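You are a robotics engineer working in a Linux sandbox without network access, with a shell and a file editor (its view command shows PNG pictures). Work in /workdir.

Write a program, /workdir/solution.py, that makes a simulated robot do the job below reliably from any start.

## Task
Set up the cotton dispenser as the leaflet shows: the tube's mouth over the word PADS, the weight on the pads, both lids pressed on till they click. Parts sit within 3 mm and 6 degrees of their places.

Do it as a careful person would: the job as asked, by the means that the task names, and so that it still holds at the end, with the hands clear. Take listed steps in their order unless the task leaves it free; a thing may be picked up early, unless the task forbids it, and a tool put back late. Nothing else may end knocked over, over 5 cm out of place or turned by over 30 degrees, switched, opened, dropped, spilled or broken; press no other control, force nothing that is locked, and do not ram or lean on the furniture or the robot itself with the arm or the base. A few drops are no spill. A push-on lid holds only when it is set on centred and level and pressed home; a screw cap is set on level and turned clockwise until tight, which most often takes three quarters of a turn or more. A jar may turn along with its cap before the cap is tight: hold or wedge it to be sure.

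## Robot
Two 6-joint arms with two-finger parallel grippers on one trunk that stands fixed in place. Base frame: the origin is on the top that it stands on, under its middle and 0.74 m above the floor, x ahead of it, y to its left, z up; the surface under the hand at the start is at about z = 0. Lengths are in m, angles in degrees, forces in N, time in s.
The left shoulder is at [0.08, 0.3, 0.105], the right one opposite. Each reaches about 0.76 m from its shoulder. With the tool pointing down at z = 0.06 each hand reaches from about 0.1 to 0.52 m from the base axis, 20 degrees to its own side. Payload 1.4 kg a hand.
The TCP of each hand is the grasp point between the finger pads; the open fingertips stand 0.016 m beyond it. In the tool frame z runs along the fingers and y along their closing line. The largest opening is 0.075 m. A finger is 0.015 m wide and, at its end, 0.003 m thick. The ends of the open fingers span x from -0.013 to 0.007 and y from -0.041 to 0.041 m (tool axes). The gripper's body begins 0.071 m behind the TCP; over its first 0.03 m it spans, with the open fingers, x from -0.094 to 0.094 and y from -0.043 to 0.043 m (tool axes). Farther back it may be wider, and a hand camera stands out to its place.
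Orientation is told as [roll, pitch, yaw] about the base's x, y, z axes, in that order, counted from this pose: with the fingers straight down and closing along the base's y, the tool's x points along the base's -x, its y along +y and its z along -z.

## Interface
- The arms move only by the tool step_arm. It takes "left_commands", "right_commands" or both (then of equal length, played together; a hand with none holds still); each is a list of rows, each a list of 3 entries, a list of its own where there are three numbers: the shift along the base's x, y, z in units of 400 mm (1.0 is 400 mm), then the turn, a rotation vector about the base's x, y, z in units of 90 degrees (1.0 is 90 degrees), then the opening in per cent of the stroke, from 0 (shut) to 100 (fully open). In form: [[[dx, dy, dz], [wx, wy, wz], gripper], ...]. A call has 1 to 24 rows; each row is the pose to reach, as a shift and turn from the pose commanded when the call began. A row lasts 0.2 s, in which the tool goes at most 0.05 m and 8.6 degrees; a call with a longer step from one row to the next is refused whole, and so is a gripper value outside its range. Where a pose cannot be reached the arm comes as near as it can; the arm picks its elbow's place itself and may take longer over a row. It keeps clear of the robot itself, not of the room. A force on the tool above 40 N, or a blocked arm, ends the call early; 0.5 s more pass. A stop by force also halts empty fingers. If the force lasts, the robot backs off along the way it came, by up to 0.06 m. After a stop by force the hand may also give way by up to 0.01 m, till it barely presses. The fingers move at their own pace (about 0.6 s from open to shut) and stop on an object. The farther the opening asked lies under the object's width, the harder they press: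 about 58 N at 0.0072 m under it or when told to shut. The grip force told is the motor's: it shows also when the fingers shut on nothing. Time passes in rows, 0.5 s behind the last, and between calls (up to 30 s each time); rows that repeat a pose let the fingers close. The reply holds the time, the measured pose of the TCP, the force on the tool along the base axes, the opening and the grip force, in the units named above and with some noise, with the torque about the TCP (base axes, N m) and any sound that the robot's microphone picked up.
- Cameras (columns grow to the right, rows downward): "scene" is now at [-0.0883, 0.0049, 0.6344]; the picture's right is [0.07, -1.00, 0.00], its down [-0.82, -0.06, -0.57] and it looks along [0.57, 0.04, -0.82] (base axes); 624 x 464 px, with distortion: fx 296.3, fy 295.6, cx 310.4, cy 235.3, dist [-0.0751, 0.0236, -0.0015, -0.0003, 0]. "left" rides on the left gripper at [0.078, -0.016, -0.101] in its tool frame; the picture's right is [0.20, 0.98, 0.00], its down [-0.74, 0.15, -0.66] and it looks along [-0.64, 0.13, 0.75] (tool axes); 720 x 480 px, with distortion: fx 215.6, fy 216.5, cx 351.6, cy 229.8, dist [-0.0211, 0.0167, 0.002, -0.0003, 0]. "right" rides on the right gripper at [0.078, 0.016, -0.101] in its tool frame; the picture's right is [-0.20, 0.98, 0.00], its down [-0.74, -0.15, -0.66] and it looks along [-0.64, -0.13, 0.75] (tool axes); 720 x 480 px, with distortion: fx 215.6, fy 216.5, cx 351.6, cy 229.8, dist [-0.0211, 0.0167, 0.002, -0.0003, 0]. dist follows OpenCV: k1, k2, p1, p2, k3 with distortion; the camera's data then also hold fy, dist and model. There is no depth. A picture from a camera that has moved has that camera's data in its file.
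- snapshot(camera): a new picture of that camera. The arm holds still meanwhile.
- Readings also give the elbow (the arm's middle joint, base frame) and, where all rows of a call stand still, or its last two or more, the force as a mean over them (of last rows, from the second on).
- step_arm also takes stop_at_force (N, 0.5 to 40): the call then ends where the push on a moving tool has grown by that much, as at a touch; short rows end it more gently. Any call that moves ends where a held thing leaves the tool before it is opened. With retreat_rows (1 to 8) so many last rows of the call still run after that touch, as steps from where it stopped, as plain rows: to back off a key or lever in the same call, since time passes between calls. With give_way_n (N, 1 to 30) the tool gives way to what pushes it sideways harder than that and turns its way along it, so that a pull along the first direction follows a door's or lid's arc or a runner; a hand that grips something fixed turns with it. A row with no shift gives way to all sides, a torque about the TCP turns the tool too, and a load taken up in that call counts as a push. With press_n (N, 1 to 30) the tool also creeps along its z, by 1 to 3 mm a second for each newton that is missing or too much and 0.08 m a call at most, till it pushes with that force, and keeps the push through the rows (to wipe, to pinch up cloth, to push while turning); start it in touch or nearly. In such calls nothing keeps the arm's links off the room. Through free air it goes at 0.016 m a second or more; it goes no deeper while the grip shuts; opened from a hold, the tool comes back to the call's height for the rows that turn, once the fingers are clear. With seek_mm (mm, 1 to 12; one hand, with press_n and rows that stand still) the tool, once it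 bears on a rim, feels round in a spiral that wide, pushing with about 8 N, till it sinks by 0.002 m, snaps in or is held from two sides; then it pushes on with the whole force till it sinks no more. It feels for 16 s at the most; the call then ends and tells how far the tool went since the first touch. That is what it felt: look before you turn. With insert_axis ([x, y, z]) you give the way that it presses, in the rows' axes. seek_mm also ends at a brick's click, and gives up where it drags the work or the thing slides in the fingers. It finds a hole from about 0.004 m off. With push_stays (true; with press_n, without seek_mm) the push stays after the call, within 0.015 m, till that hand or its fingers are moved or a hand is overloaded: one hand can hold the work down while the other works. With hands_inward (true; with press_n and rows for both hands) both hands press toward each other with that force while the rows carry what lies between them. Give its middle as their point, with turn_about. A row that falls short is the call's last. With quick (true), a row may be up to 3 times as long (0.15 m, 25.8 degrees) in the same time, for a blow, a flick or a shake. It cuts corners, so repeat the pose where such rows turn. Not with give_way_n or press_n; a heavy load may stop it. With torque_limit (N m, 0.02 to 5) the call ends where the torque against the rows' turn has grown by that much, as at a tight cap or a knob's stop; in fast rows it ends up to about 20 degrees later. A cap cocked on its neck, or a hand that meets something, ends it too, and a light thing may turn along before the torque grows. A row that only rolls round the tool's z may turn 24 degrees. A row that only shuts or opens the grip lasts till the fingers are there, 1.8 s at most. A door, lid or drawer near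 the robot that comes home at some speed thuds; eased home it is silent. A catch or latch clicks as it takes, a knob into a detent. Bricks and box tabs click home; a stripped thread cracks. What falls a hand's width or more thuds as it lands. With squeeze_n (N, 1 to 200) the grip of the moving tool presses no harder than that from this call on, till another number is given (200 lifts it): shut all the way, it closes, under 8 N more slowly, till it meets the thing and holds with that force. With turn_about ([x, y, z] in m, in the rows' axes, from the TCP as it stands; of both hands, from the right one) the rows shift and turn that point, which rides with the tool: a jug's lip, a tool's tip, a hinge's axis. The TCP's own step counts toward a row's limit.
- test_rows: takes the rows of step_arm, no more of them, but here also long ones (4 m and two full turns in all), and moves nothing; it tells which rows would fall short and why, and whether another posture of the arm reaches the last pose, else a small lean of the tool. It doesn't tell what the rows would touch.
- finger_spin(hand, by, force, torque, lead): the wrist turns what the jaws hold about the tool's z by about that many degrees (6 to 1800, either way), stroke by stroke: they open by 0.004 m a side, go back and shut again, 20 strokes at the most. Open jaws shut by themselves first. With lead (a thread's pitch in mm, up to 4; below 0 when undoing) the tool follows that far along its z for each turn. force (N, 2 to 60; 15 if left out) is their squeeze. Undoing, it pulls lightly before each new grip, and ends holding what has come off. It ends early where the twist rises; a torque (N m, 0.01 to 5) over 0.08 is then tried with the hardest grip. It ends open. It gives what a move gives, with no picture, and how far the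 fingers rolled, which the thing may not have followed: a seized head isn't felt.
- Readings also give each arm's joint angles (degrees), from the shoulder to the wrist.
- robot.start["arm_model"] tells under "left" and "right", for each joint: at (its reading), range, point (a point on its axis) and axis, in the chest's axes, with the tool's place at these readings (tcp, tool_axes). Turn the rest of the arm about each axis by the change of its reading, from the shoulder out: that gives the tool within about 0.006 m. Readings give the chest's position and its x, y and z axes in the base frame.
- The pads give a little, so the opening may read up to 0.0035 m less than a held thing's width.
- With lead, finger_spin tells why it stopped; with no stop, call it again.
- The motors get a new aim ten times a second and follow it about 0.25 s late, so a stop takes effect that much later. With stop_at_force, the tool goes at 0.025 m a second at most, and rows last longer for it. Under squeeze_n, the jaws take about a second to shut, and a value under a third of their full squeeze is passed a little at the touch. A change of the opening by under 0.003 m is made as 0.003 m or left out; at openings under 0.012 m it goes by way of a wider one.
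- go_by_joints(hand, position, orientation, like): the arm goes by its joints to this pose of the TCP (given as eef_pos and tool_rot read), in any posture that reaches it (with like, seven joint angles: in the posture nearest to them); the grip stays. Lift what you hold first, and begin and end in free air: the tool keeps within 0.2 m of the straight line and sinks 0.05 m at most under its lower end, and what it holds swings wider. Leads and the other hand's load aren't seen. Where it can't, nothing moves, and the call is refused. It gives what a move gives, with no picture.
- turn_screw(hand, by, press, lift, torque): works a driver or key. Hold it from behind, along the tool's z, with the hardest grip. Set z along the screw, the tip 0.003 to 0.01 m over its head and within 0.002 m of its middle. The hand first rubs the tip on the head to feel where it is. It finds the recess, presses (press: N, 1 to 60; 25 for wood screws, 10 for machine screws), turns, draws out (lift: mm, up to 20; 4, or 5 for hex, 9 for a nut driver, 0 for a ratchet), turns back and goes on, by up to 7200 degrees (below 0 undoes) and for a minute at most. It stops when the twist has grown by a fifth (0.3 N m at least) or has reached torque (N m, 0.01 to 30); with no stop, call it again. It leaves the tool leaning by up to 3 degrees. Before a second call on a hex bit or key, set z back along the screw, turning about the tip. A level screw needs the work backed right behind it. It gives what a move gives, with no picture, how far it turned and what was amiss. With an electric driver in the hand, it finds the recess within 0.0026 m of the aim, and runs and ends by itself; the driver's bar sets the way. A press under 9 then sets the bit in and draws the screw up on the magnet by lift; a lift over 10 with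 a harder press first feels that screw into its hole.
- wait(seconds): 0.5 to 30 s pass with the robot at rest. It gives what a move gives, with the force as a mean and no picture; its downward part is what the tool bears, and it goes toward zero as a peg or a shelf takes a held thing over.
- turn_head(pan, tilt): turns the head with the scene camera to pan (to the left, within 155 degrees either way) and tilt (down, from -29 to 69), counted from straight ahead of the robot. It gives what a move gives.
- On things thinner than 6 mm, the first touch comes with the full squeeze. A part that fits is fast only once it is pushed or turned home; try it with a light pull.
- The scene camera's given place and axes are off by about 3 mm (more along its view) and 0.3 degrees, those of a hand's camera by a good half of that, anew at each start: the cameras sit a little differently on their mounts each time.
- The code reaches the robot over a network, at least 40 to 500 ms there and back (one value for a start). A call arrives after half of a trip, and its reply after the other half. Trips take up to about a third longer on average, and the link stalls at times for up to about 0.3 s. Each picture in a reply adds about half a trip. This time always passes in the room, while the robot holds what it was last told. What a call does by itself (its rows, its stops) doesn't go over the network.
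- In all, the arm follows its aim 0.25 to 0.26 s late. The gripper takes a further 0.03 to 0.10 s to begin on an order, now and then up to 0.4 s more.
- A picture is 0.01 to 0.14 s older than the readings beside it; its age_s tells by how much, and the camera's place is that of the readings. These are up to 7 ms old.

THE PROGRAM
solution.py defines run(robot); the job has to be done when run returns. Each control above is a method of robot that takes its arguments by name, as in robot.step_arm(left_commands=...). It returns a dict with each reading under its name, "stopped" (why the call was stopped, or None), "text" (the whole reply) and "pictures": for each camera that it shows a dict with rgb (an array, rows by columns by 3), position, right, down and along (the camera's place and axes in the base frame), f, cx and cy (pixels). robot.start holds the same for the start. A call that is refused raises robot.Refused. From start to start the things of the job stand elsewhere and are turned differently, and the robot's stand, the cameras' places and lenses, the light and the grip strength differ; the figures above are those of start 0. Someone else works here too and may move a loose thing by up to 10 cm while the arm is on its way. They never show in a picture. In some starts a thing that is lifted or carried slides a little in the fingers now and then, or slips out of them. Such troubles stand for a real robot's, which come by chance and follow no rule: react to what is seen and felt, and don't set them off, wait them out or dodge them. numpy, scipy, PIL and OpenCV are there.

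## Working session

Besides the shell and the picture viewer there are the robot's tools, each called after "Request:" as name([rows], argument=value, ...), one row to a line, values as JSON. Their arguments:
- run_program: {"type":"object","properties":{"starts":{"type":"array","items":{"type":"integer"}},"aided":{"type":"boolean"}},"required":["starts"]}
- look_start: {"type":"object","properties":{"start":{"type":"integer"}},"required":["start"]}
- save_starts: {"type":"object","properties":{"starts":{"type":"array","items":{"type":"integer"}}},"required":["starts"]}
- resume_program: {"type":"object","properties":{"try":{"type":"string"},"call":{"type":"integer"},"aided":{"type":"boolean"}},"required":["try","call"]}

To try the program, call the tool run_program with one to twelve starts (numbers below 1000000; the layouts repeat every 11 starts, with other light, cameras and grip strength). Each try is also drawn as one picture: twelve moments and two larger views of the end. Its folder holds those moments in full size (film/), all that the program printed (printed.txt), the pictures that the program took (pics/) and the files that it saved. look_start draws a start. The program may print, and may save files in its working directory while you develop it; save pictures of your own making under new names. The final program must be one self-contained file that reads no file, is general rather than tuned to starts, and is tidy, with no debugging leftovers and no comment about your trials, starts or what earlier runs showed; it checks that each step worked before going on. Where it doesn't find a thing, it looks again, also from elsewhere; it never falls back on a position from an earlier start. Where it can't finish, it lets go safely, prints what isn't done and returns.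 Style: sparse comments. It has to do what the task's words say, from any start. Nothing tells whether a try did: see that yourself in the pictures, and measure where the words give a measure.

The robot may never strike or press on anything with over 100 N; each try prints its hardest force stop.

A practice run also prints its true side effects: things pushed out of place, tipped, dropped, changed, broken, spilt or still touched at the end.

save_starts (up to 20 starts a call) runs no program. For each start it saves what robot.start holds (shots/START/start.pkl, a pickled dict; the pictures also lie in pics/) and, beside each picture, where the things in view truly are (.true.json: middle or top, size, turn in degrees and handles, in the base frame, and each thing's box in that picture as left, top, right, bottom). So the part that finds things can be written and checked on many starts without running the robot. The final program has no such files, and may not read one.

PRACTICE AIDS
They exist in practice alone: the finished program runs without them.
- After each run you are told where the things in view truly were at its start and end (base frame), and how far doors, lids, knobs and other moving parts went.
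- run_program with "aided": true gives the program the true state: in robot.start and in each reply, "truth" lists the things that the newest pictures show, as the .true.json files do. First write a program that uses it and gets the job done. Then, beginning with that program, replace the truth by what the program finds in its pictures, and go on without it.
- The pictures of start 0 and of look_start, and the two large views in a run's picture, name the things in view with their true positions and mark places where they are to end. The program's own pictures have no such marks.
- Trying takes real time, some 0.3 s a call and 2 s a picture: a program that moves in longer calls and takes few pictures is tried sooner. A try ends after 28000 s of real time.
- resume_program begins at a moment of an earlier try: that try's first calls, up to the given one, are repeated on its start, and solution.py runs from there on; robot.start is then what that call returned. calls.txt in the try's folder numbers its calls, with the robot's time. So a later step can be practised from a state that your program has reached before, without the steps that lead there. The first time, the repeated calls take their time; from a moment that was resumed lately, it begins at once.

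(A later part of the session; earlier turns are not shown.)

```bash
cd /workdir && cat src/e_kin.py src/f_world.py src/g_arm.py
```

```text
# ---------------------------------------------------------------- kinematics

# Joints: swing, shoulder, elbow, wrist pitch, wrist tilt, roll. With all at zero the upper arm
# stands upright, the forearm points ahead and the tool down.
LIMITS = np.array([[-148, -88, -70, -178, -88, -118], [148, 118, 85, -2, 88, 118]]) * DEG
AXES = (2, 1, 1, 1, 0, 2)
LINKS = np.array([[20, 0, 0], [0, 0, 264], [245, 0, 60], [0, 0, -73.9], [0, 0, 0], [-44, 0, -166.3]]) * MM
ROOTS = {hand: np.array([0.06, 0.3 * side, 0.105]) for hand, side in SIDES.items()}


def skeleton(hand, q):
    """Tool pose, joint positions and joint axes; q may be a stack of postures."""
    R, p = np.eye(3), ROOTS[hand] + 0 * q[..., :3]
    points, axes = [], []
    for i, axis in enumerate(AXES):
        R = R @ spin(axis, q[..., i])
        points.append(p)
        axes.append(R[..., axis])
        p = p + R @ LINKS[i]
    return frame(p, R @ DOWN), np.stack(points, -2), np.stack(axes, -2)


def forward(hand, q):
    return skeleton(hand, q)[0]


def inverse(hand, T):
    """Posture for a tool pose, or a stack of them; the elbow is past its limit where it is too far."""
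    R = T[..., :3, :3] @ DOWN
    wrist = T[..., :3, 3] - R @ LINKS[5] - ROOTS[hand]
    swing = np.arctan2(wrist[..., 1], wrist[..., 0])
    R = spin(2, -swing) @ R
    pitch = np.arctan2(R[..., 0, 2], R[..., 2, 2])
    x = np.hypot(wrist[..., 0], wrist[..., 1]) - LINKS[0, 0] - LINKS[3, 2] * np.sin(pitch)
    z = wrist[..., 2] - LINKS[3, 2] * np.cos(pitch)
    upper, fore, span = LINKS[1, 2], np.linalg.norm(LINKS[2]), np.hypot(x, z)
    bend = np.arccos(np.clip((span ** 2 - upper ** 2 - fore ** 2) / (2 * upper * fore), -1, 1))
    shoulder = np.arctan2(x, z) - np.arctan2(fore * np.sin(bend), upper + fore * np.cos(bend))
    elbow = bend - np.arctan2(*LINKS[2, ::2])
    return np.stack([swing, shoulder, elbow, pitch - shoulder - elbow,
                     -np.arcsin(np.clip(R[..., 1, 2], -1, 1)), np.arctan2(R[..., 1, 0], R[..., 1, 1])], -1)


def jacobian(hand, q, point):
    """Motion of a point of the tool, and the tool's turn, per turn of each joint."""
    T, points, axes = skeleton(hand, q)
    return np.c_[np.cross(axes, apply(T, point) - points), axes].T


def leeway(q):
    """Angle left to the nearest joint limit."""
    return np.minimum(q - LIMITS[0], LIMITS[1] - q).min(-1)


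# ---------------------------------------------------------------- the robot's own shape

STROKE = 75 * MM
TIP = np.array([0, 0, 16 * MM])
FINGER_OUTLINE = np.array([[5.4, 24.4, -50.5], [5.4, 8, -11.3], [5, 3.5, 16], [5, 0.7, 16], [-5.5, 0.7, 16.3],
                           [-18.5, 0.7, 2.5], [-51, 2.8, -33.7]])
FINGER_ROOT = np.array([[6, 25, -70], [6, 0, -70], [-75, 0, -60], [-75, 25, -60]])


def fingers(points, width):
    """A finger's points (mm, y from its inner face) on both jaws."""
    return [(points + [0, width / MM / 2, 0]) * [1, side, 1] for side in (-1, 1)]


def finger_shape(width):
    shape = Shape(3)
    for side, P in zip((-1, 1), fingers(FINGER_OUTLINE, width)):
        for k in range(len(P) - 1):
            shape.line(P[k], P[k + 1], (0, side * np.sign(k - 2), -(k == 2)), BRIGHT)
    return shape


def gripper_hulls(width):
    """Convex pieces of the gripper as its own camera sees it."""
    pieces = fingers(FINGER_OUTLINE[1:6], width) + fingers(np.r_[FINGER_OUTLINE[[0, 1, 5]], FINGER_ROOT], width)
    return [P * MM for P in pieces + [np.array(list(product((6, -94), (-45, 45), (-60, -130))))]]


def balls(hand, q, width):
    """Centres (for a stack of postures) and radii of balls that fill the arm and the gripper."""
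    finger = np.array([[3, 2, 14], [-3, 2, 14], [3, 4, 2], [-15, 3, 2], [3, 6, -11], [-27, 5, -11], [3, 12, -25],
                       [-18, 12, -25], [-40, 10, -25], [3, 20, -42], [-26, 20, -42], [-55, 18, -42]])
    groups = [(np.vstack(fingers(finger, width)), 2),
              (np.vstack(fingers(np.array([[x, 14, -58] for x in (-6, -31, -56, -81)]), width)), 13),
              ([(x, y, -75) for x in (-9, -44, -79) for y in (-29, 0, 29)], 17),
              ([(-44, 0, z) for z in (-110, -145, -180)], 36),
              ([(84, -17 * SIDES[hand], -109), (30, -8 * SIDES[hand], -120)], 29)]
    T, joints, axes = skeleton(hand, q)
    _, shoulder, elbow, wrist, hinge, _ = joints.swapaxes(0, 1)
    knuckle = elbow + spin(2, q[:, 0]) @ spin(1, q[:, 1] + q[:, 2]) @ (UP * LINKS[2])
    links = [hinge + 0.065 * axes[:, 4], *np.linspace(wrist, knuckle, 6), *np.linspace(elbow, shoulder, 5, False)]
    centres = np.concatenate([apply(T, np.vstack([P for P, _ in groups]) * MM), np.stack(links, 1)], 1)
    return centres, np.array([r for P, r in groups for _ in P] + [45] * len(links)) * MM


def elbow_room(hand, q, width):
    """Distance left, for a stack of postures, till the robot holds the hand off its own body."""
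    y, side = width / MM / 2, SIDES[hand]
    spots = np.array([(x, s * (y + out), z, r) for s in (-1, 1)
                      for x, out, z, r in ((-7, 10, -66, 13), (-60, 10, -66, 13), (0, 2, 14, 2))]
                     + [(86, -21 * side, -127, 9), (61, -11 * side, -130, 6)]) * MM
    T, joints, _ = skeleton(hand, q)
    P = apply(T, spots[:, :3])
    foot, out, upper = P - ROOTS[hand] * [1, 1, 0], P - joints[:, [1]], unit(joints[:, [2]] - joints[:, [1]])
    offsets = [np.maximum(np.abs(foot) - [0, 0, 0.12], 0), np.maximum(np.abs(foot) - [0.007, 0.085, 0.043], 0),
               out - upper * (out * upper).sum(-1, keepdims=True).clip(0), P * [1, 1, 0]]
    gaps = np.linalg.norm(offsets, axis=-1) - np.reshape([0.065, 0.042, 0.053, 0.06], (4, 1, 1))
    return (gaps - spots[:, 3]).min((0, 2))


# ---------------------------------------------------------------- where everything is

class World:
    """Kalman filter over a tree of poses: the parts, the cameras, and the arms with their errors."""

    WANDER = sigmas(1.0, 1.0, 0.25, 0.25)

    def __init__(self):
        self.slot, self.parent, self.told, self.value = {}, {}, {}, {}
        self.posture, self.heading = {}, {}
        self.cov = np.zeros((0, 0))
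        self.put('scene', np.eye(4), sigmas(3.5, 7, 0.35, 0.35))

    def add_arm(self, hand, q, mount):
        self.posture[hand], self.heading[hand], self.told[hand] = q, np.zeros(6), mount
        self.put((hand, 'zero'), np.zeros(6), np.array([1.2, 1.2, 1.2, 2.2, 2.2, 2.2]) * DEG)
        self.put((hand, 'play'), np.array([-0.2, 0, 0, 0, -0.2, -0.1]) * DEG, np.full(6, 0.1 * DEG))
        self.put((hand, 'root'), frame(ROOTS[hand]), sigmas(7, 6, 0.7, 0.7))
        self.put((hand, 'tool'), np.eye(4), self.WANDER, (hand, 'root'))
        self.put(hand, np.eye(4), sigmas(1.8, 3.5, 0.2, 0.2), (hand, 'tool'))

    def put(self, key, value, sigma, parent=None):
        if key not in self.slot:
            self.slot[key] = slice(len(self.cov), len(self.cov) + 6)
            self.cov = np.pad(self.cov, (0, 6))
        i = self.slot[key]
        self.cov[i] = self.cov[:, i] = 0
        self.cov[i, i] = np.diag(sigma ** 2)
        self.parent[key], self.value[key] = parent, value

    def forget(self, part):
        self.value.pop(part, None)
        self.parent[part] = None

    def save(self):
        return dict(self.slot), dict(self.parent), dict(self.value), self.cov.copy()

    def restore(self, saved):
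        self.slot, self.parent, self.value, self.cov = (item.copy() for item in saved)

    def parts(self):
        return [key for key in self.value if isinstance(key, Part)]

    def offset(self, hand):
        return self.value[hand, 'zero'] + self.value[hand, 'play'] * self.heading[hand]

    def chain(self, key):
        """A pose in the base frame, and its twist per error of the state."""
        if key is None:
            return np.eye(4), np.zeros((6, len(self.cov)))
        T, J = self.chain(self.parent[key])
        if isinstance(key, tuple) and key[1] == 'tool':
            hand = key[0]
            tool, points, axes = skeleton(hand, self.posture[hand] + self.offset(hand))
            T = T @ frame(-ROOTS[hand])
            J[:, self.slot[hand, 'zero']] = adjoint(T) @ np.c_[np.cross(points, axes), axes].T
            J[:, self.slot[hand, 'play']] = J[:, self.slot[hand, 'zero']] * self.heading[hand]
            T = T @ tool
        T = T @ self.told.get(key, np.eye(4)) @ self.value[key]
        J[:, self.slot[key]] = adjoint(T)
        return T, J

    def pose(self, key):
        return self.chain(key)[0]

    def middle(self, part):
        return apply(self.pose(part), UP * part.height / 2)

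    def relative(self, base, key):
        (A, Ja), (B, Jb) = self.chain(base), self.chain(key)
        return inv(A) @ B, adjoint(inv(B)) @ (Jb - Ja)

    def stand(self, hand):
        return self.value[hand, 'root'] @ frame(-ROOTS[hand])

    def aim(self, hand, T):
        """The joint readings with which the tool truly is at T."""
        return inverse(hand, inv(self.stand(hand)) @ T @ inv(self.value[hand, 'tool'])) - self.offset(hand)

    def reach(self, hand, q):
        return self.stand(hand) @ forward(hand, q + self.offset(hand)) @ self.value[hand, 'tool']

    def move(self, hand, q, heading):
        """New joint readings; the error that the arm's model leaves over fades with the way gone."""
        key = hand, 'tool'
        keep, i = np.exp(-np.linalg.norm(q - self.posture[hand]) / (50 * DEG)), self.slot[key]
        self.value[key] = twist(keep * untwist(self.value[key]))
        self.cov[i] *= keep
        self.cov[:, i] *= keep
        self.cov[i, i] += np.diag(self.WANDER ** 2) * (1 - keep ** 2)
        self.posture[hand], self.heading[hand] = q, heading

    def jolt(self, key, sigma, height=0.0):
        """Covariance of a disturbance along the base's axes, about a point on the part's axis."""
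        A = adjoint(frame(UP * height, self.pose(key)[:3, :3].T))
        return A * sigma ** 2 @ A.T

    def loosen(self, key, cov):
        self.cov[self.slot[key], self.slot[key]] += cov

    def attach(self, key, parent):
        self.value[key], H = self.relative(parent, key)
        self.parent[key] = parent
        self.cov[self.slot[key]] = H @ self.cov
        self.cov[:, self.slot[key]] = self.cov @ H.T

    def update(self, H, info, pull, floor=0.0):
        gain = self.cov @ H.T @ np.linalg.inv(np.eye(len(H)) + info @ (H @ self.cov @ H.T + floor))
        step = gain @ pull
        self.cov -= gain @ info @ H @ self.cov
        self.cov = (self.cov + self.cov.T) / 2
        for key, value in self.value.items():
            d = step[self.slot[key]]
            self.value[key] = value + d if value.ndim == 1 else value @ twist(d)

    def assume(self, base, key, T, sigma):
        """Takes in that the pose of key on base is T, within sigma."""
        M, H = self.relative(base, key)
        self.update(H, np.diag(sigma ** -2), untwist(inv(M) @ T) / sigma ** 2)


# ---------------------------------------------------------------- driving an arm

class Arm:
    """Drives one arm through postures, with each joint's command led ahead by its friction."""

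    STIFFNESS = np.array([80.0, 80, 80, 10, 10, 10])

    def __init__(self, robot, hand, world):
        self.robot, self.hand, self.world, self.tool = robot, hand, world, (hand, 'tool')
        self.heading, self.drag, self.bias = np.zeros(6), np.zeros((2, 6)), np.zeros(3)
        self.read(robot.start)
        self.command, self.opening, self.hold, self.heard = self.pose, self.width, None, ''
        world.add_arm(hand, self.q, inv(self.pose) @ View(hand, robot.start['pictures'][hand]).told)

    def read(self, reply):
        turn = Rotation.from_euler('xyz', reply[self.hand + '_tool_rot'], degrees=True).as_matrix()
        self.pose = frame(reply[self.hand + '_eef_pos'] + self.bias, turn @ DOWN)
        self.q = inverse(self.hand, self.pose)
        self.width, self.force = reply[self.hand + '_width'], np.array(reply[self.hand + '_force'])

    def sync(self, pose):
        """Takes over the pose that comes with a picture; the plain readings are a little off it."""
        self.bias += 0.7 * (pose - self.pose)[:3, 3]
        self.pose, self.q = pose, inverse(self.hand, pose)
        self.world.move(self.hand, self.q, self.heading)

    def load(self):
        return next((part for part in self.world.parts() if self.world.parent[part] == self.tool), None)

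    def grips(self):
        return -4.5 * MM < self.width - self.hold.width < 2.5 * MM

    def heard_click(self):
        return 'snap' in self.heard or 'click' in self.heard

    def rows(self, poses):
        grip = float(np.clip(100 * self.opening / STROKE, 0, 100))
        return {self.hand + '_commands': [
            [((T - self.command)[:3, 3] / 0.4).tolist(),
             (rotvec(T[:3, :3] @ self.command[:3, :3].T) / (90 * DEG)).tolist(), grip] for T in poses]}

    def can_reach(self, postures):
        return 'fall short' not in self.robot.test_rows(**self.rows(forward(self.hand, postures)))['text']

    def play(self, poses, **options):
        try:
            reply = self.robot.step_arm(**self.rows(poses), **options)
        except self.robot.Refused as refusal:
            raise Trouble(f'the {self.hand} arm refused a move ({refusal})') from None
        self.read(reply)
        self.world.move(self.hand, self.q, self.heading)
        self.heard += reply['text']
        if reply['stopped']:
            self.command = self.pose
            raise Trouble(f"the {self.hand} arm was stopped ({reply['stopped']})")
        if 'out of reach' in reply['text']:
            self.reset()
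            raise Trouble(f'the {self.hand} arm fell short')
        self.command = poses[-1]

    def reset(self):
        """Rows count from the commanded pose, so it is set anew once it is no longer known."""
        for T in (self.pose, self.command):
            with suppress(self.robot.Refused):
                turn = Rotation.from_matrix(T[:3, :3] @ DOWN).as_euler('xyz', degrees=True)
                self.read(self.robot.go_by_joints(hand=self.hand, position=T[:3, 3].tolist(), orientation=turn.tolist()))
                self.command = T
                return self.world.move(self.hand, self.q, self.heading)

    def send(self, postures):
        poses = [self.command]
        for T in forward(self.hand, np.array(postures)):
            last, way = poses[-1], untwist(inv(poses[-1]) @ T)
            n = int(max(np.linalg.norm(way[:3]) / 0.048, np.linalg.norm(way[3:]) / (8.3 * DEG))) + 1
            poses += [last @ twist(way * (k + 1) / n) for k in range(n)]
        for i in range(1, len(poses), 24):
            self.play(poses[i:i + 24])

    def lead(self, q, way):
        """The command under which joints that come the given way (0: at rest) stop at q."""
        T, joints, _ = skeleton(self.hand, q * [0, 1, 1, 1, 1, 1])
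        load = abs(np.dot([2.0, 2.3, 1.1], np.r_[joints[2:4, 0], T[0, 3]] - joints[1, 0]))
        friction = np.array([0.45, 0.15 + load, 1.25, 1.2, 1.05, 0.9]) * DEG
        return q + way * friction + (self.drag[0] * (1 - way) + self.drag[1] * (1 + way)) / 2

    def learn(self, goal, way):
        if np.abs(goal - self.q).max() > 3.5 * DEG:
            raise Trouble(f'something holds the {self.hand} arm back')
        miss = np.clip(goal - self.q, -DEG, DEG)
        self.drag = np.clip(self.drag + 0.45 * miss * [way < 0, way > 0], -1.5 * DEG, 1.5 * DEG)

    def follow(self, path, pace=0.03, free=True):
        """Goes through the postures, easing in and out; pace is the longest row."""
        path = np.vstack([self.q, path])
        shift = np.linalg.norm(np.diff(forward(self.hand, path)[:, :3, 3], axis=0), axis=1)
        gone = np.r_[0, np.cumsum(np.maximum(shift, 0.25 * np.abs(np.diff(path, axis=0)).max(1)) + 1e-9)]
        n = int(gone[-1] / pace) + 3
        speed = np.minimum(np.minimum(np.arange(n), np.arange(n)[::-1]) + 1, 3)
        at = np.r_[0, np.cumsum(speed)] / speed.sum() * gone[-1]
        path = np.array([np.interp(at, gone, joint) for joint in path.T]).T
        ways = np.sign(np.diff(path, axis=0)) * (np.ptp(path, axis=0) > 0.25 * DEG)
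        rows = [self.lead(q, way) for q, way in zip(path[1:], ways)]
        self.heading = np.where(ways[-1], ways[-1], self.heading)
        self.send(rows + rows[-1:] * 2 + [self.lead(path[-1], 0)])
        if free:
            self.learn(path[-1], ways[-1] * (ways[-1] * (path[-1] - path[-6:][0]) > 0.7 * DEG))

    def stroke(self, goal, way):
        """Backs joints off and runs them up to the goal: from rest they would stick, then jump."""
        self.heading = np.where(way, way, self.heading)
        self.send([self.lead(goal - way * 0.8 * DEG, -way)] * 2 + [self.lead(goal, way)] * 3 + [self.lead(goal, 0)])
        self.learn(goal, way)

    def bow(self, angle, push=0.0):
        """Turns the shoulder alone, then bears down with push newtons; the other joints hold."""
        way = np.eye(6)[1] * np.sign(angle)
        brace = -push * jacobian(self.hand, self.q, TIP)[2] / self.STIFFNESS
        rows = [self.lead(self.q + way * abs(angle) * t, way) + brace * t for t in (0.3, 0.7, 1, 1, 1)]
        self.heading = np.where(way, way, self.heading)
        self.send(rows + [self.lead(self.q + way * abs(angle) / 2, 0)])

    def rest(self):
        self.send([self.lead(self.q, 0)] * 3)

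    def grip(self, opening, squeeze=None):
        unchanged, self.opening = opening == self.opening, min(opening, STROKE)
        for _ in range(0 if unchanged else 6):
            before = self.width
            self.play([self.command] * 2, **({'squeeze_n': squeeze} if squeeze else {}))
            if abs(self.width - before) < 0.4 * MM or abs(self.width - self.opening) < MM:
                break
```

```bash
cd /workdir && cat src/h_sight.py src/i_plan.py
```

```text
# ---------------------------------------------------------------- looking

RESTING = sigmas(10, 0.25, 0.1, 12)
LYING = sigmas(10, 1, 1.5, 12)
PROPPED = sigmas(10, 4, 7, 12)
BACK_OF_TABLE = np.array([[0.42, -0.75], [0.7, 0.45]])
MODEL_ERROR = np.diag(sigmas(0.12, 0.2, 0.1, 0.15) ** 2)


def stances(part):
    if part in LEAFLETS:
        return [upright(0, 0, 0, a * DEG) @ LEAFLET_STANCE for a in range(-108, -71, 3)]
    step = {BLOCK: 6, TUBE: 30, TONER: 30}.get(part, 11.25) * DEG
    return [upright(0, 0, 0, a) for a in np.arange(0, max(part.period - 0.01, 0.01), step)]


def fallen_stances(part, propped):
    """How a dropped part may come to rest: fallen over, and also propped on something if asked."""
    low = part.height < 0.04
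    poses = [raised(T, BLOCK.height) for T in stances(part)[::2]] * propped
    for lean in np.r_[part.leans / DEG, ((15,) if low else (70, 110) if part is TONER else (70,)) * propped].round():
        period = {90: 180, 180: 90}.get(lean, 360) if part in TWO_ENDED else 360
        poses += [upright(0, 0, 0, a * DEG) @ part.leaning(lean * DEG) for a in range(0, period, 24 if low else 12)]
    return poses


def freedom(part, T):
    """How far a part that seems to rest at T may be off that pose."""
    if part in LEAFLETS:
        return sigmas(10, 5, 2, 3)
    if T[2, 3] < MM:
        return RESTING
    return LYING if np.abs(lean_of(T) - part.leans).min() < 3 * DEG else PROPPED


def end_for_end(part):
    return frame(UP * part.height, spin(0, np.pi))


class Sight:
    """Takes pictures and feeds what they show to the filter."""

    def __init__(self, robot, world, arms):
        self.robot, self.world, self.arms = robot, world, arms

    def take(self, camera):
        return self.prepare(View(camera, self.robot.snapshot(camera=camera)['pictures'][camera]))

    def prepare(self, view):
        world = self.world
        if view.name == 'scene':
            world.told['scene'] = view.told
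        else:
            self.arms[view.name].sync(view.told @ inv(world.told[view.name]))
        back = inv(world.pose(view.name))
        around = unit(np.array([d for d in product((-1, 0, 1), repeat=3) if any(d)]))
        for hand, arm in self.arms.items():
            view.cover(apply(back, np.vstack([ROOTS[hand] - UP * dz + around * 0.042 for dz in (0, 0.075)])))
            if hand == view.name:
                for hull in gripper_hulls(arm.width):
                    view.cover(apply(back @ world.pose(arm.tool), hull))
            else:
                centres, radii = balls(hand, (arm.q + world.offset(hand))[None], arm.width)
                for centre, radius in zip(centres[0], radii):
                    view.cover(apply(back @ world.stand(hand), centre + around * max(0.95 * radius, 0.014)))
        return view

    def find_fingers(self, view):
        """Calibrates a hand camera against the fingers in its picture."""
        arm = self.arms[view.name]
        M, H = self.world.relative(view.name, arm.tool)
        fit = view.fit(finger_shape(arm.width), M, H @ self.world.cov @ H.T + MODEL_ERROR, masked=False)
        if fit and fit.quality > 0.6:
            self.world.update(H, fit.info, fit.pull, MODEL_ERROR)

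    def find_line(self, view, axis, span, mix, half):
        """Where a line on the table that stands out in the colour mix crosses an axis, or None."""
        far, along = np.arange(*span, 0.003), np.arange(-0.05, 0.55, 0.005)
        P = np.zeros((len(far), len(along), 3))
        P[..., axis], P[..., 1 - axis] = far[:, None], along
        P = apply(inv(self.world.pose(view.name)), P)
        uv = view.project(P)
        tone = np.where(view.shows(P, uv), np.log(view.sample(uv) + 1) @ mix, np.nan)
        ridge = tone[half:-half] - np.maximum(tone[:-2 * half], tone[2 * half:])
        ridge = np.nan_to_num(ridge.clip(-0.1, 0.15)).mean(1)
        return far[half + ridge.argmax()] if ridge.max() > 0.015 else None

    def screens(self, view, part):
        back = inv(self.world.pose(view.name))
        return [(other.screen, back @ self.world.pose(other)) for other in self.world.parts()
                if other is not part and (other.shape.solids or other is not part.home)]

    def share(self, view, part, M):
        """How much of the part's outline nothing hides."""
        shape = part.shape_at(self.world.pose(view.name) @ M)
        return len(view.outline(shape, M, self.screens(view, part))) / max(len(view.outline(shape, M, framed=False)), 1)

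    def observe(self, view, part, slack=None):
        """Whether the part shows where it is believed to be; None if the picture can't tell.

        slack is the covariance of a disturbance that it may or may not have met.
        """
        world, screens, shape = self.world, self.screens(view, part), part.shape_at(self.world.pose(part))
        M, H = world.relative(view.name, part)
        share, fixed = self.share(view, part, M), part is BLOCK or isinstance(world.parent[part], Part)
        if share < (0.12 if fixed else 0.6 if view.name == 'scene' else 0.3):
            return None
        prior, proof = H @ world.cov @ H.T + 4 * MODEL_ERROR, shape.proof * (0.8 if view.name == 'scene' else 1)
        fit = view.fit(shape, M, prior, screens)
        if slack is not None and not (fixed and fit and fit.quality > 0.4):
            loose = view.fit(shape, M, prior + slack, screens)
            if loose and loose.quality > proof and (not fit or loose.quality > fit.quality + 0.04 or fit.strain > 14):
                world.loosen(part, slack)
                fit = loose
        if not fit or fit.quality < 0.7 * proof or fit.strain > 40:
            return False if len(view.outline(shape, M, screens)) > 24 else None
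        if fit.quality < proof:
            return None
        world.update(H, fit.info, fit.pull, MODEL_ERROR * max(1.0, (np.linalg.norm(M[:3, 3]) / 0.2) ** 2))
        return True

    def shortlist(self, part, poses):
        """The first few poses that differ, cut through nothing, and touch something if they need a prop."""
        others = [(other.body, inv(self.world.pose(other))) for other in self.world.parts() if other is not part]
        kept = []
        for T in poses:
            if len(kept) < 12 and sum(np.linalg.norm((T - K)[:3, 3]) + abs(T - K)[2, 2] / 10 < 0.02 for K in kept) < 2:
                gap = min((depth_into(body, apply(back @ T, part.hull)).min() for body, back in others), default=1)
                if part not in STEPS or -0.009 < gap < (0.012 if freedom(part, T) is PROPPED else 9):
                    kept.append(T)
        return kept

    def candidates(self, view, part, poses, area):
        """Scores and poses of the part's fits to what other parts don't explain, best first."""
        world, camera, covered = self.world, self.world.pose(view.name), view.covered.copy()
        view.covered |= view.stale
        perch = max(T[2, 3] * (lean_of(T) < DEG) for T in poses)
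        for other in world.parts():
            props = perch > 0.02 if other is BLOCK else perch > 0.05 and world.parent[other] is not None
            if other is not part and not props:
                view.cover(apply(inv(camera) @ world.pose(other), other.hull), 1)
        found = []
        for rank, T in enumerate(self.shortlist(part, view.scan(part, camera, poses, area))):
            shape, M = part.shape_at(T, True), inv(camera) @ T
            A = adjoint(frame(UP * part.height / 2, T[:3, :3].T))
            prior = A * sigmas(4, 4, max(0.7, freedom(part, T)[3] / DEG), 12 if part in STEPS else 3) ** 2 @ A.T
            fit = view.fit(shape, M, prior) if rank < 5 else view.refine(shape, M, prior, M)
            if fit and fit.count > 20:
                seen, whole = (view.outline(shape, fit.pose, framed=f)[:, 11].sum() + 1 for f in (True, False))
                score = (view.support(shape, fit.pose) + 2 * fit.quality * seen) / 3 / max(seen, 0.7 * whole)
                found.append((score - 0.003 * fit.strain - max(shape.proof - 0.05, 0.3), T))
        view.covered = covered
        return sorted(found, key=lambda f: -f[0])

    def face(self, view, part, upset=False):
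        """Tries the part in all poses with the same outline; True if it fits better in another one."""
        T, M = self.world.pose(part), self.world.relative(view.name, part)[0]
        turns = upright(0, 0, 0, np.arange(-12, 348, 6) * DEG if part in (TUBE, TONER) else np.zeros(5))
        if part in (TUBE, JAR) and (upset or lean_of(T) > 45 * DEG):
            turns = np.r_[turns, turns @ end_for_end(part)]
        support = [view.support(part.shape, M @ turn, 0.4 * (part is not JAR)) for turn in turns]
        if max(support) > max(support[:5]) + 2:
            self.enter(view, part, T @ turns[np.argmax(support)])
            return True
        return False

    def enter(self, view, part, T):
        self.world.put(part, T, np.zeros(6))
        self.world.loosen(part, self.world.jolt(part, freedom(part, T), part.height / 2))
        return self.observe(view, part)

    def search(self, view, part, poses, area, shunned=()):
        """Looks for the part on the table, and enters it if it is found."""
        before = self.world.save()
        for score, T in self.candidates(view, part, poses, area):
            if score > 0 and all(np.hypot(*(T[:2, 3] - spot)) > 0.012 for spot in shunned):
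                if self.enter(view, part, T):
                    self.face(view, part)
                    return True
                self.world.restore(before)
        return False


# ---------------------------------------------------------------- planning

PARKED = np.array([0, -38, -8, -50, 0, 0]) * DEG
ATTITUDES = pointing(YAWS, TILTS[:, None])
CLUTTER = ((0.03, 0.035), (0.17, 0.125))  # what stands beyond the tape: how far from it, how high
REGRASP = 3.0
Transfer = namedtuple('Transfer', 'cost arm grip grasp turn spot')


def gape(width):
    return min(width + 24 * MM, STROKE)


def hover(part):
    """How far above its grasp the hand is clear of the part."""
    return part.height - part.grip.tip + 0.025


def sunk(part):
    """Height of the part's foot in its home when the fingers let go; wide grips can't follow it in."""
    return max(part.seat[2, 3], part.entry - part.grip.tip + (-15 if part is WEIGHT else 3) * MM)


def righted(T):
    """The pose in which a part comes to rest that is let go on the table at T."""
    return upright(*T[:2, 3], 0, yaw_of(T)) if lean_of(T) < 60 * DEG else T


def depth_into(body, P):
    """Signed distance of points from a part's solids."""
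    best = np.inf
    for hx, hy, z0, z1 in body:
        x, y, z = np.abs(P[..., 0]), np.abs(P[..., 1]), np.abs(P[..., 2] - (z0 + z1) / 2) - (z1 - z0) / 2
        d = np.array([x - hx, y - hy, z] if hy else [np.hypot(x, y) - hx, z])
        best = np.minimum(best, np.linalg.norm(d.clip(0), axis=0) + np.minimum(d.max(0), 0))
    return best


class Planner:
    """Chooses postures and ways that keep clear of everything known."""

    def __init__(self, world, arms):
        self.world, self.arms, self.wall, self.tape = world, arms, 0.7, -0.55
        self.whim, self.dice = 0.0, np.random.default_rng(0)  # so that a failed grasp isn't tried for ever

    def table(self, past_tape=0.005):
        return np.array([[0.06, self.tape - past_tape], [0.62, self.wall]])

    def clearance(self, hand, q, width, ignore=(), load=None):
        """Least distance for each posture; load holds the points of a carried part in the tool frame."""
        world = self.world
        P, radii = balls(hand, q + world.offset(hand), width)
        P = apply(world.stand(hand), P)
        if load is not None:
            P, radii = np.concatenate([apply(world.reach(hand, q), load), P], 1), np.r_[np.zeros(len(load)), radii]
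        gaps = [P[..., 2] + 0.01, self.wall - P[..., 1], np.hypot(P[..., 0], P[..., 1]) - 0.045]
        for part in world.parts():
            if part not in ignore and world.parent[part] != (hand, 'tool'):
                gaps.append(depth_into(part.body, apply(inv(world.pose(part)), P)))
        other = next(side for side in SIDES if side != hand)
        centres, sizes = balls(other, PARKED[None], STROKE)
        gaps += [np.linalg.norm(P - c, axis=-1) - r - 0.04 for c, r in zip(centres[0, :-2:3], sizes[:-2:3])]
        gaps.append(depth_into([(0.062, 0, -0.2, 0.07), (0.045, 0.12, -0.2, -0.03)], P - ROOTS[other]))
        gaps += [np.hypot((P[..., 1] - self.tape + far).clip(0), (P[..., 2] - high).clip(0)) + 0.01 for far, high in CLUTTER]
        return (np.min(gaps, 0) - radii).min(1)

    def cost(self, hand, poses, width, ignore=(), lifts=(0,)):
        """How awkward each tool pose is, with the ways straight up from it; inf if it won't do."""
        q = self.world.aim(hand, raised(poses.reshape(-1, 4, 4), np.array(lifts)[:, None]))
        slack = leeway(q).min(0)
        able = (slack > 2.5 * DEG) & (q[..., 2].min(0) > -60 * DEG)
        cost = np.full(len(slack), np.inf)
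        if able.any():
            gap = np.min([self.clearance(hand, level[able], width, ignore) for level in q], 0)
            room = np.min([elbow_room(hand, level[able], width) for level in q], 0)
            cost[able] = (((q[0, able, 4:] / [50 * DEG, 70 * DEG]) ** 2).sum(1)
                          + (q[0, able, 1].clip(0) / (55 * DEG)) ** 4
                          + ((q[:, able, 2].min(0) + 40 * DEG).clip(None, 0) / (10 * DEG)) ** 2
                          + ((10 * DEG - slack[able]).clip(0) / (3.5 * DEG)) ** 2
                          + np.where(room > 2 * MM, ((0.016 - room).clip(0) / 0.004) ** 2, np.inf)
                          + np.where(gap > 2 * MM, ((0.022 - gap).clip(0) / 0.005) ** 2, np.inf))
        return cost.reshape(poses.shape[:-2])

    def blindness(self, hand, poses, point, ignore):
        """A cost for each tool pose from which other parts stand in the camera's view of the point."""
        world = self.world
        eyes = (poses @ world.told[hand])[..., :3, 3]
        share = np.linspace(0.3, 0.7, 5).reshape(-1, *[1] * (eyes.ndim - 1))
        P = eyes + share[..., None] * (point - eyes)
        free = [(depth_into(part.body, apply(inv(world.pose(part)), P)) / share).min(0)
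                for part in world.parts() if part not in ignore]
        return ((0.06 - np.min(free, 0, initial=1)).clip(0) / 0.02) ** 2

    def ease(self, part, grip, T, width, rise=0.0, ignore=()):
        """Cost of each grasp of the part at T, by hand, tilt and yaw."""
        poses, clear = T @ grip.grasps, hover(part)
        level = np.abs(poses[..., 2, 1]) < (0.1 if lean_of(T) > 30 * DEG else 0.4)
        costs = np.full((2, *level.shape), np.inf)
        for cost, hand in zip(costs, SIDES):
            cost[level] = self.cost(hand, poses[level], width, [part, *ignore], (0, clear / 2, max(clear, rise)))
        return costs

    def taking(self, part, grip, start):
        G, middle = grip.grasps, apply(start, UP * part.height / 2)
        costs = self.ease(part, grip, start, gape(grip.width)) + grip.costs
        for cost, hand in zip(costs, SIDES):
            cost += self.blindness(hand, start @ G, middle, [part, BLOCK])
            cost += self.whim * (self.dice.random(grip.costs.shape) + self.dice.random())
            if part is TONER:  # its turn shows only in the label
                cost += (((G @ self.world.told[hand])[..., 1, 3] - 0.02).clip(0) / 0.025) ** 2
        return costs

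    def homing(self, part):
        entry, depth = self.world.pose(part.home) @ upright(*part.seat[:2, 3], part.entry), part.entry - sunk(part)
        costs = self.ease(part, part.grip, raised(entry, -depth), part.grip.width + 8 * MM, depth + 0.015,
                          [part.home] * (part.home is not BLOCK))
        ignore = [part, part.home, BLOCK, PADS, WEIGHT, BUDS]
        return costs + [self.blindness(hand, entry @ part.grip.grasps, entry[:3, 3], ignore) for hand in SIDES]

    def transfer(self, part, grip, take, give, spot=None):
        """The grasp that costs least at both ends, where the part's symmetry leaves its turn free."""
        step = 1 if grip.lean and part.period > np.pi else max(1, round(part.period / YAWS[1]))
        total = sum(cost.reshape(2, len(grip.costs), -1, step).min(2) for cost in (take, give))
        total = total[..., :1] if part.period == 90 * DEG else total
        h, t, k = np.unravel_index(total.argmin(), total.shape)
        i, j = (k + step * cost[h, t, k::step].argmin() for cost in (take, give))
        return Transfer(total[h, t, k], self.arms[list(SIDES)[h]], grip, grip.grasps[t, i], YAWS[j] - YAWS[i], spot)

    def free_spots(self, part, grip, turns):
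        """Poses on the table, clear of the other parts, in which the grip can leave the part."""
        world = self.world
        P = np.array(list(product(np.arange(0.2, 0.46, 0.04), np.arange(self.tape + 0.06, self.wall - 0.1, 0.04), [0.01])))
        room = np.min([depth_into(other.body, apply(inv(world.pose(other)), P))
                       for other in world.parts() if other is not part], 0)
        P = P[room > 0.04 + (max(part.radius, part.height / 2) if grip.lean else part.radius)]
        return np.array([upright(x, y, 0, yaw) @ part.leaning(grip.lean) for x, y, _ in P for yaw in turns])

    def next_move(self, part):
        """The transfer home, or one to a spot on the table from which that is handier."""
        start, home = self.world.pose(part), self.homing(part)

        def leaving(grip, spot):
            return self.ease(part, grip, spot, gape(grip.width))

        def onward(T):
            give = home
            if lean_of(T) > 45 * DEG:
                give = np.full(home.shape, 3 * REGRASP) + leaving(part.grip, upright(*T[:2, 3])).min(2, keepdims=True)
            return self.transfer(part, part.grip, self.taking(part, part.grip, T), give)

        best = onward(start)
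        least = best.cost - REGRASP if lean_of(start) < 45 * DEG else np.inf
        for grip in part.grips_at(start):
            take = self.taking(part, grip, start)
            turns = YAWS[::12] if grip.lean or part.period > np.pi else YAWS[:12:6] if part.period else [0]
            for spot in self.free_spots(part, grip, turns):
                total = 3 * np.linalg.norm((spot - start)[:2, 3])
                if total + take.min() + 0.3 < least:
                    first = self.transfer(part, grip, take, leaving(grip, spot), spot)
                    total += first.cost
                    if total + 0.3 < least and (total := total + onward(righted(spot)).cost) < least:
                        best, least = first, total
        if np.isinf(least):
            raise Trouble(f'no arm can bring the {part.name} to its place')
        return best

    def rest_for(self, arm, part):
        """A spot on the table where the arm can put down the part as it holds it."""
        spots = self.free_spots(part, arm.hold, YAWS[::3])
        far = np.linalg.norm(spots[:, :2, 3] - self.world.pose(part)[:2, 3], axis=1)
        hold = self.world.value[part]
        return self.best([arm.hand], spots @ inv(hold), gape(arm.width), [part], (0, 0.03), lambda hand: 5 * far)[1] @ hold

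    def best(self, hands, poses, width, ignore=(), lifts=(0,), bias=lambda hand: 0):
        """The handiest arm and pose among the tool poses."""
        costs = np.array([(self.cost(hand, poses, width, ignore, lifts) + bias(hand)).ravel() for hand in hands])
        h, i = np.unravel_index(costs.argmin(), costs.shape)
        if np.isinf(costs[h, i]):
            raise Trouble('no arm reaches the place')
        return self.arms[list(hands)[h]], poses.reshape(-1, 4, 4)[i]

    def viewpoint(self, hands, point, ignore=()):
        """An arm and a pose from which its camera sees a point on the table."""
        far = (np.array([[0.175], [0.11]]) / np.cos(TILTS))[..., None]
        poses = frame(point - ATTITUDES[..., 2] * far[..., None], ATTITUDES)
        bias = ((TILTS[:, None] - 10 * DEG) / (25 * DEG)) ** 2 + ((far - 0.175) / 0.05) ** 2
        bias = bias + self.whim * np.cos(YAWS - self.dice.choice(YAWS))
        return self.best(hands, poses, STROKE, bias=lambda hand: bias + self.blindness(hand, poses, point, [BLOCK, *ignore]))

    def line(self, arm, T):
        """Postures along the straight way to a tool pose."""
        start = self.world.pose(arm.tool)
        way = untwist(inv(start) @ T)
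        path = self.world.aim(arm.hand, np.array([start @ twist(way * t) for t in np.linspace(0.125, 1, 8)]))
        if leeway(path).min() < min(0.0, leeway(arm.q) - DEG):
            raise Trouble(f'the {arm.hand} arm has no straight way to its goal')
        return path

    def via(self, hand, q, height, band=(0, 1)):
        """A posture like q with the tool at the given height, drawn into a band round the shoulder."""
        T = forward(hand, q)
        out = (T[:3, 3] - ROOTS[hand]) * [1, 1, 0]
        point = ROOTS[hand] * [1, 1, 0] + unit(out) * np.clip(np.linalg.norm(out), *band) + UP * height
        leans = spin(2, q[0]) @ spin(1, -np.arange(0, 60, 2) * DEG) @ spin(2, -q[0])
        postures = inverse(hand, frame(point, leans @ T[:3, :3]))
        able = leeway(postures) > 4 * DEG
        return postures[able.argmax()] if able.any() else q

    def route(self, arm, goal):
        """Postures along a way to the goal posture."""
        world, hand = self.world, arm.hand
        if leeway(goal) < 0:
            raise Trouble(f'the goal is beyond the reach of the {hand} arm')
        load = arm.load() and apply(world.value[arm.load()], arm.load().hull)
        heights = forward(hand, np.array([arm.q, goal]))[:, 2, 3]
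        ways = [[arm.q, goal]]
        for rise, band in product((0.02, 0.05, 0.08, 0.12, 0.16, 0.21), ((0, 1), (0.22, 0.4), (0.25, 0.3))):
            stops = [self.via(hand, q, max(z, heights.min() + rise), band) for q, z in zip(ways[0], heights)]
            ways.append([arm.q, *stops, goal])
        rated = []
        for stops in ways:
            path = np.vstack([np.linspace(a, b, int(np.abs(b - a).max() / (2.5 * DEG)) + 2)[1:]
                              for a, b in zip(stops, stops[1:])])
            T = world.reach(hand, path)
            low = apply(T, TIP[None] if load is None else load)[..., 2].min(1)
            gap = np.minimum(self.clearance(hand, path, arm.width, load=load), elbow_room(hand, path, arm.width) + 0.002)
            length = np.linalg.norm(np.diff(T[:, :3, 3], axis=0), axis=1).sum()
            if gap.min() > min(0.006, gap[0] - 0.002, gap[-1] - 0.002):
                risk = 300 * ((0.035 - gap).clip(0) ** 2).sum() + 50 * ((0.05 - low).clip(0) ** 2).sum()
                rated.append((length + risk, path))
        for _, path in sorted(rated, key=lambda way: way[0])[:8]:
            if arm.can_reach(path[::-(len(path) // 8 + 1)][::-1]):
                return path
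        raise Trouble(f'the {hand} arm finds no free way')
```

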